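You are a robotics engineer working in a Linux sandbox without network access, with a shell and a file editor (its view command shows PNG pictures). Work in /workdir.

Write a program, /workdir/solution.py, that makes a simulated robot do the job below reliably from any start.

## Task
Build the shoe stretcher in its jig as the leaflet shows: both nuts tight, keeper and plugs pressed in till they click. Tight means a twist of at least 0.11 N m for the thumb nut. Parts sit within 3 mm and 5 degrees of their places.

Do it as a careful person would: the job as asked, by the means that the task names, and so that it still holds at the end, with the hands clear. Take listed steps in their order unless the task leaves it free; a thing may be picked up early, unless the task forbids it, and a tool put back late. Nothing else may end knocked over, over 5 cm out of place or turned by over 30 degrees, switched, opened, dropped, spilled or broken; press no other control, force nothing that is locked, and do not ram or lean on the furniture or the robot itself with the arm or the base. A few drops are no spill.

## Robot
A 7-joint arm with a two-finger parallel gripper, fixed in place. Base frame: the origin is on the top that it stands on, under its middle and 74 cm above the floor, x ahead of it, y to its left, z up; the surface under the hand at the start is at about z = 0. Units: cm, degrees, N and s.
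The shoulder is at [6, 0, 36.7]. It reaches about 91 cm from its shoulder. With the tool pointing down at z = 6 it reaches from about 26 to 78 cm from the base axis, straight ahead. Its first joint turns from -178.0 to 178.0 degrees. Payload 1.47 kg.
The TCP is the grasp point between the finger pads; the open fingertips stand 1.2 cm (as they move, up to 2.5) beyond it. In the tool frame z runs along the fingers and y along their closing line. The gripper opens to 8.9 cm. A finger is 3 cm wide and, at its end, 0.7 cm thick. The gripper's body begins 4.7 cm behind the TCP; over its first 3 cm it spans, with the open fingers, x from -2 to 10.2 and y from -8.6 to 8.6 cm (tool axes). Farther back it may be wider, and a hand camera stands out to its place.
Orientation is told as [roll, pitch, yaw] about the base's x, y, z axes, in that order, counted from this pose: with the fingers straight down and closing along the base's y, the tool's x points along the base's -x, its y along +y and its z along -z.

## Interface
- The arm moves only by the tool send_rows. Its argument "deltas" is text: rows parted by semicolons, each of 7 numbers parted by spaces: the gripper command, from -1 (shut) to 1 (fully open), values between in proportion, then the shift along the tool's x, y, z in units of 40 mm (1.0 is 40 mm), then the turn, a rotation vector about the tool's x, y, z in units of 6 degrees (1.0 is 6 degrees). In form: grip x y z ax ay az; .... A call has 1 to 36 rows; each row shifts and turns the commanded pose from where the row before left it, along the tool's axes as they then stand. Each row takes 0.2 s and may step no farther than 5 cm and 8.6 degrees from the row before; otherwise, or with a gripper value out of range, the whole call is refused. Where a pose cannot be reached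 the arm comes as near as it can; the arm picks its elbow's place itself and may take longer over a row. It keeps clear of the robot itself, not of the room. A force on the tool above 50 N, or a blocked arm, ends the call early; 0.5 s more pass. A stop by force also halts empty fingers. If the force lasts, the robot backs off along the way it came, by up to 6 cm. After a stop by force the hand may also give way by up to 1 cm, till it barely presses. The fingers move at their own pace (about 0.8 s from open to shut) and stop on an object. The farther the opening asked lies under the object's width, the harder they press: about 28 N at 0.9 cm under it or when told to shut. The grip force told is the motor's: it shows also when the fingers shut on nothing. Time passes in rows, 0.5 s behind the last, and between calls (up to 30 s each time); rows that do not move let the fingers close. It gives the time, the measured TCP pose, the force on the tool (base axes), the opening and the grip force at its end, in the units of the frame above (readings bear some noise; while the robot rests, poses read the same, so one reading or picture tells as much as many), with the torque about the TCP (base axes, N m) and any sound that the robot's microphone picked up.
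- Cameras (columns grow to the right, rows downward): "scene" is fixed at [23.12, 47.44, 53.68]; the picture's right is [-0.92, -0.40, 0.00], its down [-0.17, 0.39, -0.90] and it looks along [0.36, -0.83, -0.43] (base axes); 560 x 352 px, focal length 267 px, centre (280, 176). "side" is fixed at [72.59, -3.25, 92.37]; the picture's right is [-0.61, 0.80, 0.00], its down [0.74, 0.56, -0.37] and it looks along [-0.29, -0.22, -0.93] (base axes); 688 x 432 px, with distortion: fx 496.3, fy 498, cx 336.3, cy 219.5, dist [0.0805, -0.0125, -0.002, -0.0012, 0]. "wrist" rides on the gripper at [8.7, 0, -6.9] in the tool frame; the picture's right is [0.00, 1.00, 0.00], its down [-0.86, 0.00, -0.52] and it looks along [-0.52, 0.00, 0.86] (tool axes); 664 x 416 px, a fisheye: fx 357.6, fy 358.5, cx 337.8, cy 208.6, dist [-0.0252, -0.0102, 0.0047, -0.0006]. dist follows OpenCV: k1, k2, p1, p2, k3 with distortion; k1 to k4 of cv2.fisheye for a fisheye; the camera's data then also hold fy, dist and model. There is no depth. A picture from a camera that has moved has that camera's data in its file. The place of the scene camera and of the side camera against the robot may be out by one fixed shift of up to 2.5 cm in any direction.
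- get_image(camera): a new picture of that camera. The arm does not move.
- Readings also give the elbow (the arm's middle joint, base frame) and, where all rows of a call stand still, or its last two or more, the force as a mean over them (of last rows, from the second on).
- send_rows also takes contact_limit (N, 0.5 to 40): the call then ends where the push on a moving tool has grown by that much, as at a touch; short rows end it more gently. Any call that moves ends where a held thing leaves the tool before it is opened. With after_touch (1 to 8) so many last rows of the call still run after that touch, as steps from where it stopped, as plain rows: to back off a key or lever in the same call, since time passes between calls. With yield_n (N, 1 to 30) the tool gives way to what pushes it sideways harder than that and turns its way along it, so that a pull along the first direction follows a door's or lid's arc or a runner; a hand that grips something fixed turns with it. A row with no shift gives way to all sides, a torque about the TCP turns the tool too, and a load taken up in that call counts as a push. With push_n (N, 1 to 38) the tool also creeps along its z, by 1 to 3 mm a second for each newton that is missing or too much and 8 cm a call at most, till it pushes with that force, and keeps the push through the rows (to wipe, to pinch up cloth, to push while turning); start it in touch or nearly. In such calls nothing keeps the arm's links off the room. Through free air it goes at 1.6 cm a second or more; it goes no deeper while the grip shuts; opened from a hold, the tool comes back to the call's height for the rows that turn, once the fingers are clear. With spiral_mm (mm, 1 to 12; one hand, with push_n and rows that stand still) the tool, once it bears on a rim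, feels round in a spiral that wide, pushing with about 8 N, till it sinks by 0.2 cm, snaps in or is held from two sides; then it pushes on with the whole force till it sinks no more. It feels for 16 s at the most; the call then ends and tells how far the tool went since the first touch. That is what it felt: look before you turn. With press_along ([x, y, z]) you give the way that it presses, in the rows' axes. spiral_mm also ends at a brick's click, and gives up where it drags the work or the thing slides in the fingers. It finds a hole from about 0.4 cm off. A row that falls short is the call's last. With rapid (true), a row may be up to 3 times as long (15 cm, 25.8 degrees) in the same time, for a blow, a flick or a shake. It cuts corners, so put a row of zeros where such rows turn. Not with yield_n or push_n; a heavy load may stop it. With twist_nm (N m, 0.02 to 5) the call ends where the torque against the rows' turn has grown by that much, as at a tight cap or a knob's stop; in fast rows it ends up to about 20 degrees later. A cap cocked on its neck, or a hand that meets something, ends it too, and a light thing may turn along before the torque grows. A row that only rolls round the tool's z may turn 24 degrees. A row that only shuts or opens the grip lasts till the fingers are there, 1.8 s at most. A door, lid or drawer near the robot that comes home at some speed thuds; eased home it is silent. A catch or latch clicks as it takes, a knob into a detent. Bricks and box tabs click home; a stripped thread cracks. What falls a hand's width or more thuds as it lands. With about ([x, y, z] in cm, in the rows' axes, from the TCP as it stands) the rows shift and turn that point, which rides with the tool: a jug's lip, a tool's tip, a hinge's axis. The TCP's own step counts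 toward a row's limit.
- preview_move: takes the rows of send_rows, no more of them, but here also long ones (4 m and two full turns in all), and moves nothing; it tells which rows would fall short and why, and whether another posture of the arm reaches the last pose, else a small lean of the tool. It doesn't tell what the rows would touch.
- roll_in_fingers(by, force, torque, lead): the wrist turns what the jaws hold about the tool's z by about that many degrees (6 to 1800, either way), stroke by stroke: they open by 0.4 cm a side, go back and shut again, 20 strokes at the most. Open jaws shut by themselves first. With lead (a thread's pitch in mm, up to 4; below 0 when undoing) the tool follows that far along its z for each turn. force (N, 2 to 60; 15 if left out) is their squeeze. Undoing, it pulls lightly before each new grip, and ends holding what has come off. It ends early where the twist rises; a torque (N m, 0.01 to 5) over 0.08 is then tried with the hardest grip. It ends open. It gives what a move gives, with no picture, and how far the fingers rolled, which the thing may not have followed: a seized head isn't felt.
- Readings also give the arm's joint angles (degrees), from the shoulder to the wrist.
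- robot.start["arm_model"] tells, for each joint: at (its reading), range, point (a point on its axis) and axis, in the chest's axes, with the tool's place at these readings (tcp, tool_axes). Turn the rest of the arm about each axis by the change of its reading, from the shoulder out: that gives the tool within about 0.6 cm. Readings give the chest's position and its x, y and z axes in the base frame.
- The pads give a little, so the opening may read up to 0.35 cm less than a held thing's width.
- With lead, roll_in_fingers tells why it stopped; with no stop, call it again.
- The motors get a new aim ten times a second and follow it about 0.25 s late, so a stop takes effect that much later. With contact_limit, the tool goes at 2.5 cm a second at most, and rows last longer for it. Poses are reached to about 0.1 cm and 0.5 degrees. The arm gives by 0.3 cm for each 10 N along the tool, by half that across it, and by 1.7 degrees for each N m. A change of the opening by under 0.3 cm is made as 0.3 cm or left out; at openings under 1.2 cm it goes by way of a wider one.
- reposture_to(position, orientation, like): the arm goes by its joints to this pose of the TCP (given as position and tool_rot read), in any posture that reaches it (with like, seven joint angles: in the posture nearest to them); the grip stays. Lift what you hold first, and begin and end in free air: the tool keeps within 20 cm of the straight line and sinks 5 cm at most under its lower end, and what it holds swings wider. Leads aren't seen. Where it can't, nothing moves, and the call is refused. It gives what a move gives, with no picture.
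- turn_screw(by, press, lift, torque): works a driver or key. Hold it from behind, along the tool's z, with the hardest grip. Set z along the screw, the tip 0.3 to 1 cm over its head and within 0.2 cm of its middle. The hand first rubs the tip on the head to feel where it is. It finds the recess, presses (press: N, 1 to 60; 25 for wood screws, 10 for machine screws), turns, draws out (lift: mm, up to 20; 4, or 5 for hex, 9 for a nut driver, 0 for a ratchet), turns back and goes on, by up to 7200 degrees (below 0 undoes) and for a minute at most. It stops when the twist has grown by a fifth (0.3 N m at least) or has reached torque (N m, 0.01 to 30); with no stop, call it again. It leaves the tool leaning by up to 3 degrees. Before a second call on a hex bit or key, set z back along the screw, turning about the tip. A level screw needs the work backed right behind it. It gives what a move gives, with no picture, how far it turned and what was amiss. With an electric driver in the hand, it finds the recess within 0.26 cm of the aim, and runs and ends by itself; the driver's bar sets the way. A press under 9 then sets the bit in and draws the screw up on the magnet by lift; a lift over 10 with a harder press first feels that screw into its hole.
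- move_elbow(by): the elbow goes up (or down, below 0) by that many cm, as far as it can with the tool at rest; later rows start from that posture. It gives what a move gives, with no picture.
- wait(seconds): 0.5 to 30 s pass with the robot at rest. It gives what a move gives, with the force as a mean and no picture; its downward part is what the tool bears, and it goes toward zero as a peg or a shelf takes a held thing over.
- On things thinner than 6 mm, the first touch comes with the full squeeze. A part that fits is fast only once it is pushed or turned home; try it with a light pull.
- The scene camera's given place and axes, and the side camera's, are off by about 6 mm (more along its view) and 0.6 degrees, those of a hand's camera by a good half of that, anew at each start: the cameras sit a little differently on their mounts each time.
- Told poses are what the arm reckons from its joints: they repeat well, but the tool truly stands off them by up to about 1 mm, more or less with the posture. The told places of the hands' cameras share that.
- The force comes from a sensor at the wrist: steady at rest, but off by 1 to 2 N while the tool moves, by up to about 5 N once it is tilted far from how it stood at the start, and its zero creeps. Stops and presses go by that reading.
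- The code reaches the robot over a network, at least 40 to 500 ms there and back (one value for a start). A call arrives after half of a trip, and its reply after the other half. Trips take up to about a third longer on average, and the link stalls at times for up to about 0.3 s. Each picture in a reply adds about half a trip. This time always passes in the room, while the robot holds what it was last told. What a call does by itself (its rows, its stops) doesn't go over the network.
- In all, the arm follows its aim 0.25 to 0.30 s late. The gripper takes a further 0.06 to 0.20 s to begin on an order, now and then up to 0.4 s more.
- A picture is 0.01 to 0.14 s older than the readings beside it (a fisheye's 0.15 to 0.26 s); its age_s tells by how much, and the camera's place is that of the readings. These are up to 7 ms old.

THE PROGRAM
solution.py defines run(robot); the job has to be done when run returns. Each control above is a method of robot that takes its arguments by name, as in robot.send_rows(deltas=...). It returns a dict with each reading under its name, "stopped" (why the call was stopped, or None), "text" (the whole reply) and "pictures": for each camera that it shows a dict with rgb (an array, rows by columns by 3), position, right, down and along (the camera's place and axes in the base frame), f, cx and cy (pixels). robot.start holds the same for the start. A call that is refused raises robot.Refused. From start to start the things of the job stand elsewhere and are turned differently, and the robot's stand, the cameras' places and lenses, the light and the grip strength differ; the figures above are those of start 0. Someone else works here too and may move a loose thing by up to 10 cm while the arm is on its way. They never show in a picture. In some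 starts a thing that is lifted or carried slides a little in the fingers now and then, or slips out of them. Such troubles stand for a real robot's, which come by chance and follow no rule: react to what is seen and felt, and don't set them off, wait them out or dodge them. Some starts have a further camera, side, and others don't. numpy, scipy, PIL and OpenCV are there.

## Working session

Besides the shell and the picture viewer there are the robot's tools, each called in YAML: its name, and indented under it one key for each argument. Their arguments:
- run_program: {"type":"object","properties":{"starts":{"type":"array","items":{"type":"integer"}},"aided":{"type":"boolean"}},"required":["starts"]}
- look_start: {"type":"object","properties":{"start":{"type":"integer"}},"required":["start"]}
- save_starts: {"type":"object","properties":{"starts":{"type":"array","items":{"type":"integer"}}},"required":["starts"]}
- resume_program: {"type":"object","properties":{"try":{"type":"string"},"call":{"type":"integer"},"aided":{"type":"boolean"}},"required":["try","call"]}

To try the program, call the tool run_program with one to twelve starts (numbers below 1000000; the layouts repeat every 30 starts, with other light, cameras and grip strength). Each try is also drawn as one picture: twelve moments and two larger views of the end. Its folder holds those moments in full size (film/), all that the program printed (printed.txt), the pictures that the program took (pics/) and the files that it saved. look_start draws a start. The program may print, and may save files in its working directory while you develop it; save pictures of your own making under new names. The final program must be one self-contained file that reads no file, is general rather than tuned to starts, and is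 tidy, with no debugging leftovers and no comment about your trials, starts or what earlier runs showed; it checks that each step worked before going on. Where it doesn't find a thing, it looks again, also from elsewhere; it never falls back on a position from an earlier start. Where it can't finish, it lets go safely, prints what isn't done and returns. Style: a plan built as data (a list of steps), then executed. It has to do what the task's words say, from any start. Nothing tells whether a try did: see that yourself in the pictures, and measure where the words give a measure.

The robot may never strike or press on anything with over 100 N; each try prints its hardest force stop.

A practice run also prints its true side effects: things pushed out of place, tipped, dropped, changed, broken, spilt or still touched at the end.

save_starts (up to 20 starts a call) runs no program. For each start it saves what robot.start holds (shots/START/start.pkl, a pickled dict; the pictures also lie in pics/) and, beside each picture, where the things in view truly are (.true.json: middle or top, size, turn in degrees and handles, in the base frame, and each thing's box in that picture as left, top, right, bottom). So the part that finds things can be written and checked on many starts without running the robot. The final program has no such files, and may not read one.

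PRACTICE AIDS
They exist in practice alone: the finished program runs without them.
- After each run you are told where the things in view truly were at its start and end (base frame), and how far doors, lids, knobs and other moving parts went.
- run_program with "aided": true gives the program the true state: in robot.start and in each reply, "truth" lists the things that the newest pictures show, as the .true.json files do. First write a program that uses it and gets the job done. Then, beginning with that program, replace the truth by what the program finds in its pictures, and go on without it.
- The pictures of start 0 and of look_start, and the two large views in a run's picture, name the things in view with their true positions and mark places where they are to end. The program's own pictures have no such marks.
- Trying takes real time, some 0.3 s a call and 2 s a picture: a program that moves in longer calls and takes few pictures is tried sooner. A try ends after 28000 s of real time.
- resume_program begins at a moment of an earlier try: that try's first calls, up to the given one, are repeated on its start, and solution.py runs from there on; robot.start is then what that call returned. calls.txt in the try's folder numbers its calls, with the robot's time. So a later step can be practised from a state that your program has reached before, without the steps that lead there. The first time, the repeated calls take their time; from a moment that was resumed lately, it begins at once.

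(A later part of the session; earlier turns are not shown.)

```bash
cd /workdir; cat runs/020_start4/log.txt
```

```text
start [32.5  26.57  9.99] [ 0.1 -0.5  0.2]
off [0.3 0. ] at [ 0.41 -0.03] touch [0.4  0.03 0.87] | [0.42 0.05 0.87] F[-1.3 -0.9  5.4] | [0.43 0.08 0.87] F[-1.7 -2.7 10. ] M [-0.03 -0.01  0.  ] False
off [-0.3  0. ] at [-0.36 -0.01] touch [-0.29  0.05  0.88] | [-0.26  0.03  0.88] F[0.7 0.5 4.6] | [-0.25  0.06  0.88] F[-0.7 -2.  10.6] M [-0.05  0.04  0.  ] False
off [0.  0.3] at [-0.02  0.28] touch [-0.01  0.28  0.9 ] | [0.02 0.31 0.9 ] F[-0.5 -0.6  5.8] | [0.06 0.35 0.89] F[-0.9 -0.6 10. ] M [0.   0.06 0.  ] False
off [-0.  -0.3] at [ 0.02 -0.35] touch [ 0.   -0.32  0.9 ] | [ 0.04 -0.29  0.9 ] F[-1.  -0.9  5.5] | [ 0.04 -0.26  0.89] F[-1.3 -2.5 10.2] M [-0.09  0.01  0.  ] False
off [0.21 0.21] at [0.21 0.2 ] touch [0.19 0.21 0.87] | [0.19 0.2  0.76] F[-0.8 -0.4  2.9] | [0.21 0.22 0.69] F[-1.5 -1.4  6.3] M [-0.07  0.04  0.  ] False
off [-0.21 -0.21] at [-0.23 -0.17] touch [-0.15 -0.19  0.9 ] | [-0.13 -0.17  0.9 ] F[-1.2 -1.1  5.9] | [-0.11 -0.14  0.9 ] F[-1.5 -2.5 10.8] M [-0.06  0.08  0.  ] False
off [-0.21  0.21] at [-0.22  0.22] touch [-0.26  0.26  0.91] | [-0.22  0.29  0.91] F[-1.4 -1.1  5.4] | [-0.21  0.29  0.89] F[-3.3 -1.2 10.9] M [-0.04  0.15 -0.01] False
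off [ 0.21 -0.21] at [ 0.18 -0.28] touch [ 0.27 -0.22  0.88] | [ 0.29 -0.19  0.88] F[-1.6 -1.3  5.1] | [ 0.3  -0.17  0.88] F[-1.8 -2.8  9.9] M [-0.08  0.06  0.  ] False
off [0.2 0. ] at [ 0.12 -0.04] touch [ 0.13 -0.01  0.88] | [0.13 0.   0.88] F[-1.1 -1.3  5.4] | [0.14 0.01 0.87] F[-2.4 -2.6 11.1] M [-0.13  0.13 -0.01] False
off [-0.2  0. ] at [-0.2  -0.03] touch [-0.2  -0.05  0.89] | [-0.18 -0.02  0.89] F[-1.1 -1.9  6.1] | [-0.16  0.    0.88] F[-2.7 -3.3 11.4] M [-0.1   0.07  0.01] False
off [0.  0.2] at [-0.01  0.18] touch [0.08 0.2  0.89] | [0.13 0.22 0.83] F[ 1.6 -1.5  2.4] | [0.14 0.23 0.7 ] F[ 0.9 -2.   5.9] M [-0.06  0.    0.01] False
off [-0.  -0.2] at [-0.09 -0.23] touch [-0.09 -0.23  0.89] | [-0.08 -0.21  0.88] F[-1.1 -1.5  5.8] | [-0.04 -0.18  0.88] F[-2.5 -3.  11.2] M [-0.11  0.09  0.02] False
off [0.14 0.14] at [0.19 0.14] touch [0.21 0.21 0.82] | [0.22 0.2  0.73] F[-1.2 -0.7  3.9] | [0.23 0.22 0.67] F[-1.5 -1.4  6.6] M [-0.03  0.1   0.01] False
off [-0.14 -0.14] at [-0.19 -0.27] touch [-0.1  -0.17  0.88] | [-0.13 -0.15  0.88] F[ 0.1 -1.1  4.8] | [-0.09 -0.12  0.88] F[-1.2 -1.6  9.7] M [ 0.02  0.05 -0.01] False
off [-0.14  0.14] at [-0.2   0.07] touch [-0.16  0.08  0.88] | [-0.15  0.09  0.88] F[-1.4 -0.1  5.7] | [-0.14  0.11  0.88] F[-2.7 -1.6 11.3] M [-0.1   0.09  0.01] False
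off [ 0.14 -0.14] at [ 0.11 -0.13] touch [ 0.14 -0.06  0.87] | [ 0.14 -0.06  0.87] F[-1.  -1.4  5.5] | [ 0.15 -0.05  0.87] F[-2.5 -2.9 11.1] M [-0.14  0.1  -0.01] False
off [0.13 0.  ] at [ 0.15 -0.05] touch [ 0.14 -0.04  0.86] | [ 0.14 -0.03  0.86] F[-1.2 -1.2  6. ] | [ 0.15 -0.02  0.85] F[-2.7 -2.8 11.6] M [-0.11  0.12 -0.01] False
off [-0.13  0.  ] at [-0.16 -0.08] touch [-0.16 -0.02  0.87] | [-0.13  0.01  0.87] F[-0.7 -1.   6. ] | [-0.11  0.04  0.88] F[-2.4 -2.4 11.5] M [-0.11  0.11  0.  ] False
off [0.   0.13] at [0.05 0.12] touch [0.03 0.14 0.85] | [0.05 0.16 0.84] F[-1.5 -1.7  6. ] | [0.06 0.17 0.84] F[-3.  -3.3 11.6] M [-0.08  0.11 -0.01] False
off [-0.   -0.13] at [ 0.   -0.13] touch [ 0.01 -0.1   0.88] | [ 0.02 -0.08  0.88] F[-1.4 -2.1  5.6] | [ 0.03 -0.07  0.88] F[-1.3 -3.3 10.5] M [-0.14  0.04  0.  ] False
off [0.09 0.09] at [0.01 0.05] touch [0.07 0.08 0.86] | [0.06 0.07 0.86] F[-0.9 -1.3  5.4] | [0.07 0.09 0.86] F[-2.3 -2.7 11.1] M [-0.09  0.12  0.  ] False
off [-0.09 -0.09] at [-0.07 -0.07] touch [-0.09 -0.07  0.88] | [-0.07 -0.05  0.87] F[-1.2 -1.3  5.5] | [-0.04 -0.04  0.87] F[-2.9 -1.1 10.6] M [-0.05  0.09  0.01] False
off [-0.09  0.09] at [-0.08  0.04] touch [-0.07 -0.01  0.88] | [-0.05  0.07  0.86] F[-1.5 -0.7  5.1] | [-0.04  0.08  0.85] F[-3.  -3.5 11.6] M [-0.06  0.07 -0.01] False
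off [ 0.09 -0.09] at [ 0.06 -0.06] touch [ 0.1  -0.06  0.86] | [ 0.11 -0.06  0.86] F[-1.5 -1.2  5.9] | [ 0.09 -0.04  0.86] F[-3.8 -2.7 11.8] M [-0.09  0.04  0.  ] False
```

```bash
cd /workdir; dev/lg 019_start4 '> do  right instep' 42 200; sed -n '/^def settled/,/^def /p' dev/src/45_find.py
```

```text
> do  right instep plug [call 855, t 1682]
  > inspect  <plug [ 8.89 10.53  0.87] y178.7 t50.8 s0.76> [call 855, t 1682]
  < inspect True <plug [ 7.15 10.36  2.76] y-166.6 t143.0 s0.69> TRUE bunion plug d[-0.05 -0.07  0.06] dyaw -70.4 tilt 143
  < choose_grasp None
  < choose_grasp None
  < choose_grasp None
  < choose_grasp None
  > put_aside  <plug [ 7.15 10.36  2.76] y-166.6 t143.0 s0.69>  [call 859, t 1691]
    < choose_grasp None
    < choose_grasp None
    < choose_grasp None
    < choose_grasp <grasp c1.43 w1.9 open 3.3/3.3 lean 3/3 q[ 49.  33.   0. 127.   5.  22.  31.]>
    < choose_grasp None
    < choose_grasp None
    < choose_grasp <grasp c1.45 w1.9 open 3.3/3.3 lean 3/3 q[ 49.  33.   0. 127.   5.  22.  31.]>
    < choose_grasp None
    < choose_grasp None
    < choose_grasp <grasp c1.46 w1.9 open 3.3/3.3 lean 3/3 q[ 49.  33.   0. 127.   5.  22.  31.]>
    < choose_grasp None
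    < choose_grasp None
    < choose_grasp <grasp c1.48 w1.9 open 3.3/3.3 lean 3/3 q[ 49.  33.   0. 127.   5.  22.  31.]>
    < choose_grasp None
    < choose_grasp None
    < choose_grasp <grasp c1.49 w1.9 open 3.3/3.3 lean 3/3 q[ 49.  33.   0. 127.   5.  22.  31.]>
    < choose_grasp None
    < choose_grasp None
    < choose_grasp <grasp c1.50 w1.9 open 3.3/3.3 lean 3/3 q[ 49.  33.   0. 127.   5.  22.  31.]>
    < choose_grasp None
    < choose_grasp None
    < choose_grasp <grasp c2.28 w1.9 open 3.3/3.3 lean 7/21 q[  48.   32.   -0.  134.  -24.   10. -122.]>
    < choose_grasp None
    < choose_grasp None
    < choose_grasp <grasp c2.28 w1.9 open 3.3/3.3 lean 7/21 q[ 48.  32.  -0. 134. -24.  10.  58.]>
    < choose_grasp None
    < choose_grasp None
    < choose_grasp <grasp c2.29 w1.9 open 3.3/3.3 lean 7/21 q[ 48.  32.  -0. 134. -24.  10.  58.]>
    < choose_grasp None
    < choose_grasp None
    < choose_grasp <grasp c2.30 w1.9 open 3.3/3.3 lean 7/21 q[ 48.  32.  -0. 134. -24.  10.  58.]>
    < choose_grasp None
    < choose_grasp None
    < choose_grasp <grasp c2.30 w1.9 open 3.3/3.3 lean 7/21 q[ 48.  32.  -0. 134. -24.  10.  58.]>
def settled(shape, T, floor):
    """A pose lowered or raised onto the floor, where that is level and near."""
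    points = apply(T, shape.points)
    under = floor.at(points[:, None] + ring(0.2, 0, 6))
    low, high = ((points[:, 2] - level).min() for level in (under.max(1), under.min(1)))
    return shifted(T, -Z * low) if high - low < 0.03 and abs(low) < 0.35 else shifted(T, Z * 0.08)


def find_small(shapes, point, views, scene, fine=False):
```

```bash
cd /workdir; cat dev/src/45_find.py
```

```text
# ---------------------------------------------------------------- fitting a shape to pictures

LOOSE = np.array([2.0, 2.0, 2.0, 0.5, 0.5, 0.5])


def spaced(corners, pixels, step, most=200):
    """Evenly spaced points on a convex outline, about `step` pixels apart, and its normals there in the picture."""
    sides = np.roll(pixels, -1, 0) - pixels
    lengths = np.linalg.norm(sides, axis=1)
    ends = np.cumsum(lengths)
    count = int(np.clip(ends[-1] / step, 10, most))
    at = (np.arange(count) + 0.5) * ends[-1] / count
    side = np.searchsorted(ends, at)
    share = (1 - (ends[side] - at) / lengths[side])[:, None]
    return corners[side] + share * (np.roll(corners, -1, 0)[side] - corners[side]), unit(sides[side, ::-1] * (1, -1))


def outline(shape, T, view):
    """For each coloured piece: its colour, points of its outline that no other piece covers, and their normals."""
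    hulls = []
    for piece, colour in shape.pieces:
        if colour:
            pixels = np.float32(view.project(apply(T, piece)))
            order = cv2.convexHull(pixels, returnPoints=False)[:, 0]
            hulls.append((piece[order], pixels[order], colour))
    for corners, own, colour in hulls:
        points, normals = spaced(corners, own, 2.5, 60)
        beyond = view.project(apply(T, points)) + 1.5 * normals
        free = view.sees(apply(T, points))
        for _, pixels, _ in hulls:
            outward = unit((np.roll(pixels, -1, 0) - pixels)[:, ::-1] * (1, -1))
            free &= ((beyond[:, None] - pixels) * outward).sum(2).max(1) > 0.5
        if free.any():
            yield colour, points[free], normals[free]


def edge_marks(shape, T, view, reach):
    """Outline points with the pixels where their edges are found, the normals there, and how clear each edge is."""
    span = max(2.0, round(reach * view.scale(apply(T, shape.centre))))
    steps = np.arange(-span - 2, span + 2.1, 0.5)
    for colour, points, normals in outline(shape, T, view):
        pixels = view.project(apply(T, points))
        line = pixels[:, None] + steps[:, None] * normals[:, None]
        match, clear = view.read(view.layer(colour), line), view.read(view.clear, line)
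        change = np.linalg.norm(ndimage.gaussian_filter1d(view.read(view.rgb, line), 1.4, axis=1, order=1, mode='nearest'), axis=2)
        border = np.maximum(match[:, :-8], match[:, 1:-7]) * (1 - 0.85 * match[:, 8:]) * clear[:, :-8] * clear[:, 8:]
        best = (np.sqrt(change[:, 4:-4]) * border * (1 - 0.3 * (steps[4:-4] / span) ** 2)).argmax(1)
        rows = np.arange(len(best))
        before, peak, after = (change[rows, best + 4 + k] for k in (-1, 0, 1))
        offset = steps[best + 4] + np.clip(0.25 * (before - after) / np.minimum(before - 2 * peak + after, -1e-3), -0.5, 0.5)
        yield points, pixels + offset[:, None] * normals, normals, border[rows, best] * np.minimum(1, peak / 2.5)


HOLE_CELL = 0.04
HOLE_RADII = np.hypot(*np.meshgrid(*[np.arange(-13, 14) * HOLE_CELL] * 2))
HOLE_DISC, HOLE_RIM = soft((0.29 - HOLE_RADII) / 0.015), soft((0.09 - abs(HOLE_RADII - 0.44)) / 0.015)
HOLE_FILTER = np.float32(HOLE_RIM / HOLE_RIM.sum() - HOLE_DISC / HOLE_DISC.sum())


def hole_marks(holes, T, view, reach):
    """The same for holes: two marks for each, one across and one down the picture."""
    count = int(max(reach, 0.2) / HOLE_CELL)
    steps = np.arange(-count - 13, count + 14) * HOLE_CELL
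    grid = np.stack(np.meshgrid(steps, steps, [0.0]), -1)[:, :, 0]
    for hole in holes:
        if unit(view.eye - apply(T, hole)) @ T[:3, 2] < 0.3 or not view.sees(apply(T, hole + ring(0.45, 0, 4))).all():
            continue
        patch = view.read(view.layer('bright'), view.project(apply(T, hole + grid)))
        depth = cv2.matchTemplate(patch - patch.mean(), HOLE_FILTER, cv2.TM_CCORR)
        likeness = cv2.matchTemplate(patch, HOLE_FILTER, cv2.TM_CCOEFF_NORMED)
        row, col = np.unravel_index((np.minimum(depth, 0.6) * np.maximum(likeness, 0))[1:-1, 1:-1].argmax(), (2 * count - 1,) * 2)
        near = likeness[row:row + 3, col:col + 3]
        fine = [np.clip(0.5 * (a - c) / min(a - 2 * b + c, -1e-6), -1, 1) for a, b, c in (near[1], near[:, 1])]
        found = view.project(apply(T, hole + np.r_[(np.array([col, row]) + fine + 1 - count) * HOLE_CELL, 0]))
        clarity = soft((depth[row + 1, col + 1] - 0.1) / 0.02) * soft((near[1, 1] - 0.62) / 0.04)
        yield np.array([hole, hole]), np.array([found, found]), np.eye(2), np.full(2, clarity)


def fit(shape, T, views, spread=LOOSE, reaches=(0.6, 0.35, 0.2, 0.12), axes=np.eye(3)):
    """Refines a pose, held to the given one by `spread` along and about `axes`. Also gives the share of marks that agree."""
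    start = T
    prior = np.kron(np.eye(2), axes.T) / np.asarray(spread)[:, None]
    agreed = 0.0
    for reach in reaches:
        centre, rows = apply(T, shape.centre), []
        for view in views:
            for marks, worth in ((list(edge_marks(shape, T, view, reach)), 16.0), (list(hole_marks(shape.holes, T, view, reach)), None)):
                if marks:
                    points, found, normals, clarity = (np.concatenate(part) for part in zip(*marks))
                    points = apply(T, points)
                    pixels = view.project(points)
                    slope = np.stack([((view.project(points + 0.01 * e) - pixels) * normals).sum(1) / 0.01 for e in np.eye(3)], 1)
                    weight = np.full(len(points), min(1.0, worth / len(points)) if worth else 2.0)
                    rows.append((np.c_[slope, np.cross(points - centre, slope)], ((found - pixels) * normals).sum(1), clarity,
                                 weight, np.full(len(points), view.scale(centre))))
        if not rows:
            return T, 0.0
        J, miss, clarity, weight, scale = (np.concatenate(part) for part in zip(*rows))
        gone = np.r_[centre - apply(start, shape.centre), turn_of(T[:3, :3] @ start[:3, :3].T)]
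        noise, step = np.hypot(0.35, 0.025 * scale), np.zeros(6)
        for tolerance in np.maximum(np.array([1.0, 0.6, 0.35, 0.25])[:, None] * reach * scale, 1.5 * noise):
            w = weight * clarity / noise ** 2 / (1 + ((miss - J @ step) / tolerance) ** 2) ** 1.5
            step = np.linalg.solve(J.T @ (J * w[:, None]) + prior.T @ prior, J.T @ (w * miss) - prior.T @ prior @ gone)
        T = pose(centre + step[:3], turn(step[3:])) @ shifted(T, -centre)
        agreed = np.average(np.minimum(1, 1.6 * clarity) * soft(6 - 2 * abs(miss - J @ step) / noise), weights=weight)
    return T, agreed


def likeness(shape, poses, views):
    """How well the pictures show a shape's sample colours and holes, for each pose."""
    score = 0.0
    for points, layer, weight in shape.samples + [(hole[None], 'spot', 2.0 / len(shape.holes)) for hole in shape.holes]:
        world = apply(poses, points)
        values = np.array([view.value(layer, world, np.nan) for view in views])
        count = np.isfinite(values).sum(0)
        score = score + weight * ((np.nansum(values, 0) + 0.1) / (count + 0.3)).mean(-1)
    return score


def peaks(image, least, apart):
    """Pixels of the local maxima of an image, highest first."""
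    rows, cols = np.nonzero((image >= cv2.dilate(image, np.ones((apart, apart), np.uint8))) & (image > least))
    return np.c_[cols, rows][np.argsort(-image[rows, cols])].astype(float)


def blobs(view, colour, hidden=()):
    """Pixels in the middle of patches of a colour that are at least the size of a nut."""
    scale = view.focal[0] / (1.15 * view.eye[2])
    shown = view.layer(colour) * view.clear * (1 - view.mask(hidden, 2))
    inside = cv2.distanceTransform(np.uint8(cv2.GaussianBlur(shown, (0, 0), 0.22 * scale) > 0.42), cv2.DIST_L2, 3)
    near = cv2.dilate(inside, np.ones((int(1.5 * scale),) * 2, np.uint8)) < 3.2 * scale
    return peaks(cv2.GaussianBlur(inside, (0, 0), 0.25 * scale) * near, 0.2 * scale, int(1.4 * scale) | 1)


def thinned(points, apart):
    """Indices of the points that keep a distance from all earlier ones."""
    kept = []
    for index, point in enumerate(points):
        if not kept or np.linalg.norm(points[kept] - point, axis=1).min() > apart:
            kept.append(index)
    return kept


@dataclass
class Scene:
    """What a small thing may rest on, what may stand before it, and pieces that could be taken for it."""
    floor: Heights
    heights: Heights
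    hidden: list


PLUS = cv2.getStructuringElement(cv2.MORPH_CROSS, (3, 3))


class Patches:
    """Square cut-outs of a colour layer round a point, one for each picture and each facing its camera."""

    def __init__(self, views, colour, centre, size, cell, scene):
        self.centre, self.cell, self.count = centre, cell, int((size + 2.6) / cell)
        steps = np.arange(-self.count, self.count + 1) * cell
        self.cuts = []
        for view in views:
            back = unit(view.eye - centre)
            right = unit(np.cross(back, view.camera[:3, 1]))
            axes = np.c_[right, np.cross(back, right), back]
            plane = centre + np.stack(np.meshgrid(steps, steps), -1) @ axes[:, :2].T
            pixels = view.project(plane)
            known = view.sees(plane) * (1 - view.read(np.float32(view.mask(scene.hidden, 1)), pixels))
            sight = in_sight(scene.heights, plane[::3, ::3] + Z * 0.2, view.eye, size + 0.3)
            known = known * cv2.resize(np.float32(sight), known.shape) ** 2 * 0.9 + 0.1 * known
            if known.mean() > 0.1:
                values = np.float32((2 * view.read(view.layer(colour), pixels) - 1) * known)
                self.cuts.append((values, axes, np.linalg.norm(view.eye - centre)))
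        self.weights = unit([1 / distance for _, _, distance in self.cuts]) ** 2 * cell * cell

    def spots(self, points, axes, distance):
        local = (points - self.centre) @ axes
        return local[..., :2] * (distance / (distance - local[..., 2:])) / self.cell

    def stamps(self, shape, poses, axes, distance, count):
        """Silhouettes of the shape; the holes that face the camera are left out."""
        masks = np.zeros((len(poses), 2 * count + 1, 2 * count + 1), np.float32)
        layers = [(piece, 1.0) for piece, colour in shape.pieces if colour] + [(hole + ring(0.25, 0, 8), 0.0) for hole in shape.holes]
        for piece, value in layers:
            corners = np.int32(16 * (self.spots(apply(poses, piece), axes, distance) + count))
            for mask, hull, T in zip(masks, corners, poses):
                if value or T[:3, 2] @ axes[:, 2] > 0.3:
                    cv2.fillConvexPoly(mask, cv2.convexHull(hull), value, shift=4)
        return [0.5 * (mask + cv2.erode(mask, PLUS)) for mask in masks]

    def gain(self, shape, T):
        """The area of the colour that a pose explains, less the area that it wrongly covers."""
        return sum(weight * (self.stamps(shape, T[None], axes, distance, self.count)[0] * values).sum()
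                   for weight, (values, axes, distance) in zip(self.weights, self.cuts))

    def search(self, shape, rotations, floor):
        """For each rotation: the best pose near the centre that roughly rests on the floor, and its gain."""
        poses = pose(self.centre - rotations @ shape.centre, rotations)
        count = int(shape.size / self.cell) + 2
        shifts = box(*[np.arange(-1.6, 1.61, 0.16)] * 2, np.arange(-1.6, 1.61, 0.2))
        gains = np.zeros((len(poses), len(shifts)), np.float32)
        for weight, (values, axes, distance) in zip(self.weights, self.cuts):
            at = np.clip(np.rint(self.spots(self.centre + shifts, axes, distance)).astype(int) + self.count - count,
                         0, 2 * (self.count - count))
            for row, mask in zip(gains, self.stamps(shape, poses, axes, distance, count)):
                row += weight * cv2.matchTemplate(values, mask, cv2.TM_CCORR)[at[:, 1], at[:, 0]]
        low = apply(poses, shape.points)[..., 2].min(1)[:, None] + shifts[:, 2]
        gains -= 0.4 * np.maximum(low - floor.at(self.centre + shifts, True) - 0.2, 0) + np.maximum(-low - 0.2, 0)
        best = gains.argmax(1)
        return shifted(poses, shifts[best]), gains[np.arange(len(poses)), best]


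def crosses(faces, points, eye):
    """For each point, whether a convex piece with these faces stands between it and the eye."""
    out, slope = points @ faces[:, :3].T + faces[:, 3] + 0.025, unit(eye - points) @ faces[:, :3].T
    meet = -out / np.where(abs(slope) < 1e-6, 1e-6, slope)
    return np.where(slope < 0, meet, 0).max(1).clip(0) < np.where(slope > 0, meet, 99).min(1)


def contours(shape, T, views, heights):
    """The length of a pose's visible outlines and creases that the pictures show as edges, less what they don't."""
    total = 0.0
    for view in views:
        rims = [piece[cv2.convexHull(np.float32(view.project(apply(T, piece))), returnPoints=False)[:, 0]] for piece, _ in shape.pieces]
        points, normals = (np.concatenate(part) for part in zip(*(spaced(rim, view.project(apply(T, rim)), 1.0)
                                                                  for rim in rims + shape.creases)))
        world = apply(T, points)
        shown = view.sees(world) & in_sight(heights, world + Z * 0.12, view.eye, 0.15)
        for faces in shape.faces:
            shown &= ~crosses(faces, points, apply(inv(T), view.eye))
        pixels = view.project(world[shown])
        cells = np.unique(np.rint(pixels / 1.5), axis=0, return_inverse=True, return_counts=True)
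        values = view.read(view.layer('tones'), pixels[:, None] + np.arange(-3, 4)[:, None] * normals[shown][:, None])
        change = np.linalg.norm(values[:, 2:] - values[:, :-2], axis=2)
        ridge = change[:, 2] / np.maximum(change.max(1), 0.12)
        total += (np.clip(2.5 * ridge - 1.5, -1, 1) * np.minimum(1, 2 / cells[2][cells[1].ravel()])).sum() / view.scale(T[:3, 3])
    return total / len(views)


def attitudes(shape, fine):
    """Rotations in which a thing may lie, and for each whether it is one of its rests on a level floor."""
    tilts = [(tilt, 0) for tilt in shape.rests]
    if fine and shape.round and shape.grips:
        tilts += [(tilt, 1) for tilt in (25, 45, 70, 115, 158) if tilt < max(shape.rests)]
    if fine and shape is KEEPER:
        tilts += [(tilt, lean) for tilt in (0, 25, 53, 90, 135, 180) for lean in (-22, 1, 22)]
    out = []
    for tilt, lean in tilts:
        level = tilt % 180 == 0 and abs(lean) < 2
        yaws = [0] if shape.round and level else np.arange(0, 180 if level else 360, 15 if fine else 24)
        out += [(turn(Z * rad(yaw)) @ turn(X * rad(lean)) @ turn(Y * rad(tilt)), lean == 0) for yaw in yaws]
    return np.array([rotation for rotation, _ in out]), np.array([rest for _, rest in out])


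def unsupported(shape, T, floor):
    """How far a pose floats over the floor or sinks into it."""
    points = apply(T, shape.points)
    under = floor.at(points[:, None] + ring(0.25, 0, 6))
    return max((points[:, 2] - under.max(1)).min() - 0.1, 0) + max((under.min(1) - points[:, 2]).max() - 0.1, 0)


def levelled(shape, T, views, floor):
    """A pose that is all but upright on a level floor, refitted to stand on it; any other pose as it is."""
    under = floor.at(apply(T, shape.points))
    if tilt_of(T) > rad(3) or np.ptp(under) > 0.05 or abs(T[2, 3] - under[0]) > 0.3:
        return T
    return fit(shape, flat(*T[:2, 3], under[0], yaw_of(T)), views, np.r_[1, 1, 0.01, 1e-3, 1e-3, 0.1], (0.2, 0.12))[0]


def settled(shape, T, floor):
    """A pose lowered or raised onto the floor, where that is level and near."""
    points = apply(T, shape.points)
    under = floor.at(points[:, None] + ring(0.2, 0, 6))
    low, high = ((points[:, 2] - level).min() for level in (under.max(1), under.min(1)))
    return shifted(T, -Z * low) if high - low < 0.03 and abs(low) < 0.35 else shifted(T, Z * 0.08)


def find_small(shapes, point, views, scene, fine=False):
    """The shape and pose that best explain the patch of colour at a point, with the share of its outline that agrees."""
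    found, floor = [], scene.floor
    for colour in {shape.colour for shape in shapes}:
        kin = [shape for shape in shapes if shape.colour == colour]
        size = max(shape.size for shape in kin)
        coarse, sharp = (Patches(views, colour, point, size, cell, scene) for cell in (0.14, 0.07))
        for shape in kin if coarse.cuts else []:
            rotations, rests = attitudes(shape, fine)
            poses, gains = coarse.search(shape, rotations, floor)
            order = np.argsort(-gains - 0.02 * rests)
            axes = rotations[order][:, :, 2] if shape.round else np.c_[rotations[order][:, :, 2], abs(rotations[order][:, :, 1])]
            tried = [order[k] for k in thinned(axes, 0.5)[:5 if fine else 1]]
            tilts = rotations[order, 2, 2].round(2)
            tried += [order[(tilts == tilt) & rests[order]][0] for tilt in set(tilts[rests[order]]) if fine]
            for k in (k for k in set(tried) if gains[k] > max(0.4, 0.5 * gains.max())):
                axes = turn(Z * yaw_of(pose(rotation=rotations[k] @ turn(Z * np.pi / 2))))
                spread = np.r_[1, 1, 1 if fine else 0.2, [0.01 if rests[k] else 0.25] * 2, 0.3]
                T, agreed = fit(shape, poses[k], views, spread, (0.35, 0.2, 0.12) if fine else (0.3, 0.2), axes)
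                gain = (sharp.gain(shape, T) + 0.3 * contours(shape, T, views, scene.heights) + 0.3 * agreed
                        - min(unsupported(shape, T, floor), 0.6) + 0.1 * rests[k] + 0.1 * (tilt_of(T) < 0.1))
                found.append((gain, shape, T, agreed))
    return max(found, key=lambda entry: entry[0])[1:] if found else (None, None, 0.0)


def silhouette(shape, T, views):
    """How well a wooden thing's silhouette is filled with wood and bounded by edges, from 0 to 1."""
    inside, rim = [[0.0]], [[0.0]]
    for view in views:
        mask = view.mask([apply(T, piece) for piece, _ in shape.pieces])
        inside.append(view.layer('wood')[mask * view.clear > 0])
        rim.append(view.layer('edge')[(mask - cv2.erode(mask, None)) * view.clear > 0])
    return 0.5 * (np.concatenate(inside).mean() + np.concatenate(rim).mean())


def find_by_holes(shapes, views, floor, wanted):
    """Upright poses of wooden things, as (score, shape, pose), found from the dark spots that may be their first hole."""
    anchors = []
    for view in views:
        woody = cv2.blur(view.layer('wood'), (int(1.2 * view.focal[0] / view.eye[2]),) * 2) > 0.35
        spots = peaks(cv2.GaussianBlur(view.layer('spot'), (0, 0), 1.0) * view.clear * woody, 0.3, 5)[:150]
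        for base in (0.0, 0.8, POCKET_FLOOR, JIG_TOP):
            points = view.at_height(spots, base + shapes[0].holes[0, 2])
            levels = floor.at(points[:, None] + np.r_[ring(1.5, 0, 6), ring(0, 0, 1)])
            anchors.append(points[wanted(points) & (abs(levels - base).min(1) < 0.05)])
    anchors = np.concatenate(anchors)
    anchors = anchors[thinned(anchors, 0.12)]
    found = []
    for shape in shapes if len(anchors) else []:
        rotations = turn(rad(np.arange(0, 360, 2 if shape.size > 5 else 4))[:, None] * Z)
        poses = pose(anchors[:, None] - rotations @ shape.holes[0], rotations)
        hint = sum(view.value('spot', apply(poses, shape.holes[1:]), 0.2).sum(-1) for view in views)
        poses = poses[np.arange(len(poses))[:, None], np.argsort(-hint, axis=1)[:, :10]].reshape(-1, 4, 4)
        scores = likeness(shape, poses, views)
        order = np.argsort(-scores)[:60]
        for k in order[thinned(apply(poses[order], box((-2, 2), [0], [0])).reshape(-1, 6), 1.0)[:4]]:
            T, agreed = fit(shape, poses[k], views, np.r_[1, 1, 0.5, 0.02, 0.02, 0.2], (0.4, 0.25))
            found.append((likeness(shape, T[None], views)[0] + agreed + 3 * silhouette(shape, T, views)
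                          - unsupported(shape, T, floor), shape, T))
    return sorted(found, key=lambda entry: -entry[0])


def find_spindle(views, wanted):
    """The spindle's pose, found from the red patches that may be its knob; and the share of its outline that agrees."""
    knobs = np.concatenate([view.at_height(blobs(view, 'red'), z) for view in views for z in (1.3, 2.2, 3.1, 4.0, 5.0)])
    knobs = knobs[wanted(knobs)]
    if not len(knobs):
        return None, 0.0
    yaw, pitch = (v.ravel()[:, None] for v in np.meshgrid(rad(np.arange(0, 360, 2.5)), rad([-12, -6, 0, 6, 12])))
    rotations = turn(yaw * Z) @ turn(pitch * Y)
    poses = pose(knobs[thinned(knobs, 0.4)][:, None] + 9.4 * rotations[:, :, 0], rotations).reshape(-1, 4, 4)
    hint = sum(view.value('brass', apply(poses, [SPINDLE.centre]), 0.3)[:, 0] for view in views)
    poses = poses[np.argsort(-hint)[:400]]
    T = fit(SPINDLE, poses[likeness(SPINDLE, poses, views).argmax()], views, reaches=(0.8, 0.5))[0]
    return fit_spindle(T, views)


def fit_spindle(T, views, rolls=(0, -25, 25, -50, 50)):
    """Refines the spindle's pose from several rolls about its rod."""
    fits = [fit(SPINDLE, T @ pose(rotation=turn(X * rad(roll))), views, reaches=(0.5, 0.3, 0.2, 0.12)) for roll in rolls]
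    return max(fits, key=lambda entry: entry[1] - 0.03 * tilt_of(entry[0]))


def find_fixture(shape, jig, views, xs, ys):
    """The pose of the board or the leaflet, which stand near a given place beside the jig."""
    x, y, yaw = (v.ravel() for v in np.meshgrid(xs, ys, rad([-4.5, -3, -1.5, 0, 1.5, 3, 4.5])))
    poses = jig @ pose(np.c_[x, y, 0 * x], turn(yaw[:, None] * Z))
    scores = likeness(shape, poses, views)
    if scores.max() < 0.4:
        return None
    return fit(shape, poses[scores.argmax()], views, np.r_[1, 1, 0.01, 1e-4, 1e-4, 0.05], (0.8, 0.5, 0.3))[0]


def spot_small(shapes, views, scene, wanted):
    """All small things of one colour that the pictures show at wanted places, as (shape, pose, agreement)."""
    points = []
    for view in sorted(views, key=lambda view: view.eye[2]):
        pixels = blobs(view, shapes[0].colour, scene.hidden)
        near = view.at_height(pixels, 1.5)
        near = view.at_height(pixels, scene.floor.at(near, True) + shapes[0].centre[2] * 0.7)
        points.append(near[wanted(near) & view.sees(near) & (np.linalg.norm(near - view.eye, axis=1) < 62)])
    points, found = np.concatenate(points), []
    for point in points[thinned(points, 1.2)]:
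        if all(np.linalg.norm((apply(T, shape.centre) - point)[:2]) > min(shape.size, 1.5) for shape, T, _ in found):
            near = sorted((view for view in views if view.sees(point)), key=lambda view: -view.scale(point))[:3]
            shape, T, agreed = find_small(shapes, point, near, scene)
            if agreed > 0.4 and all(np.linalg.norm(apply(T, shape.centre) - apply(U, other.centre)) > 1.2 for other, U, _ in found):
                found.append((shape, T, agreed))
    return found
```

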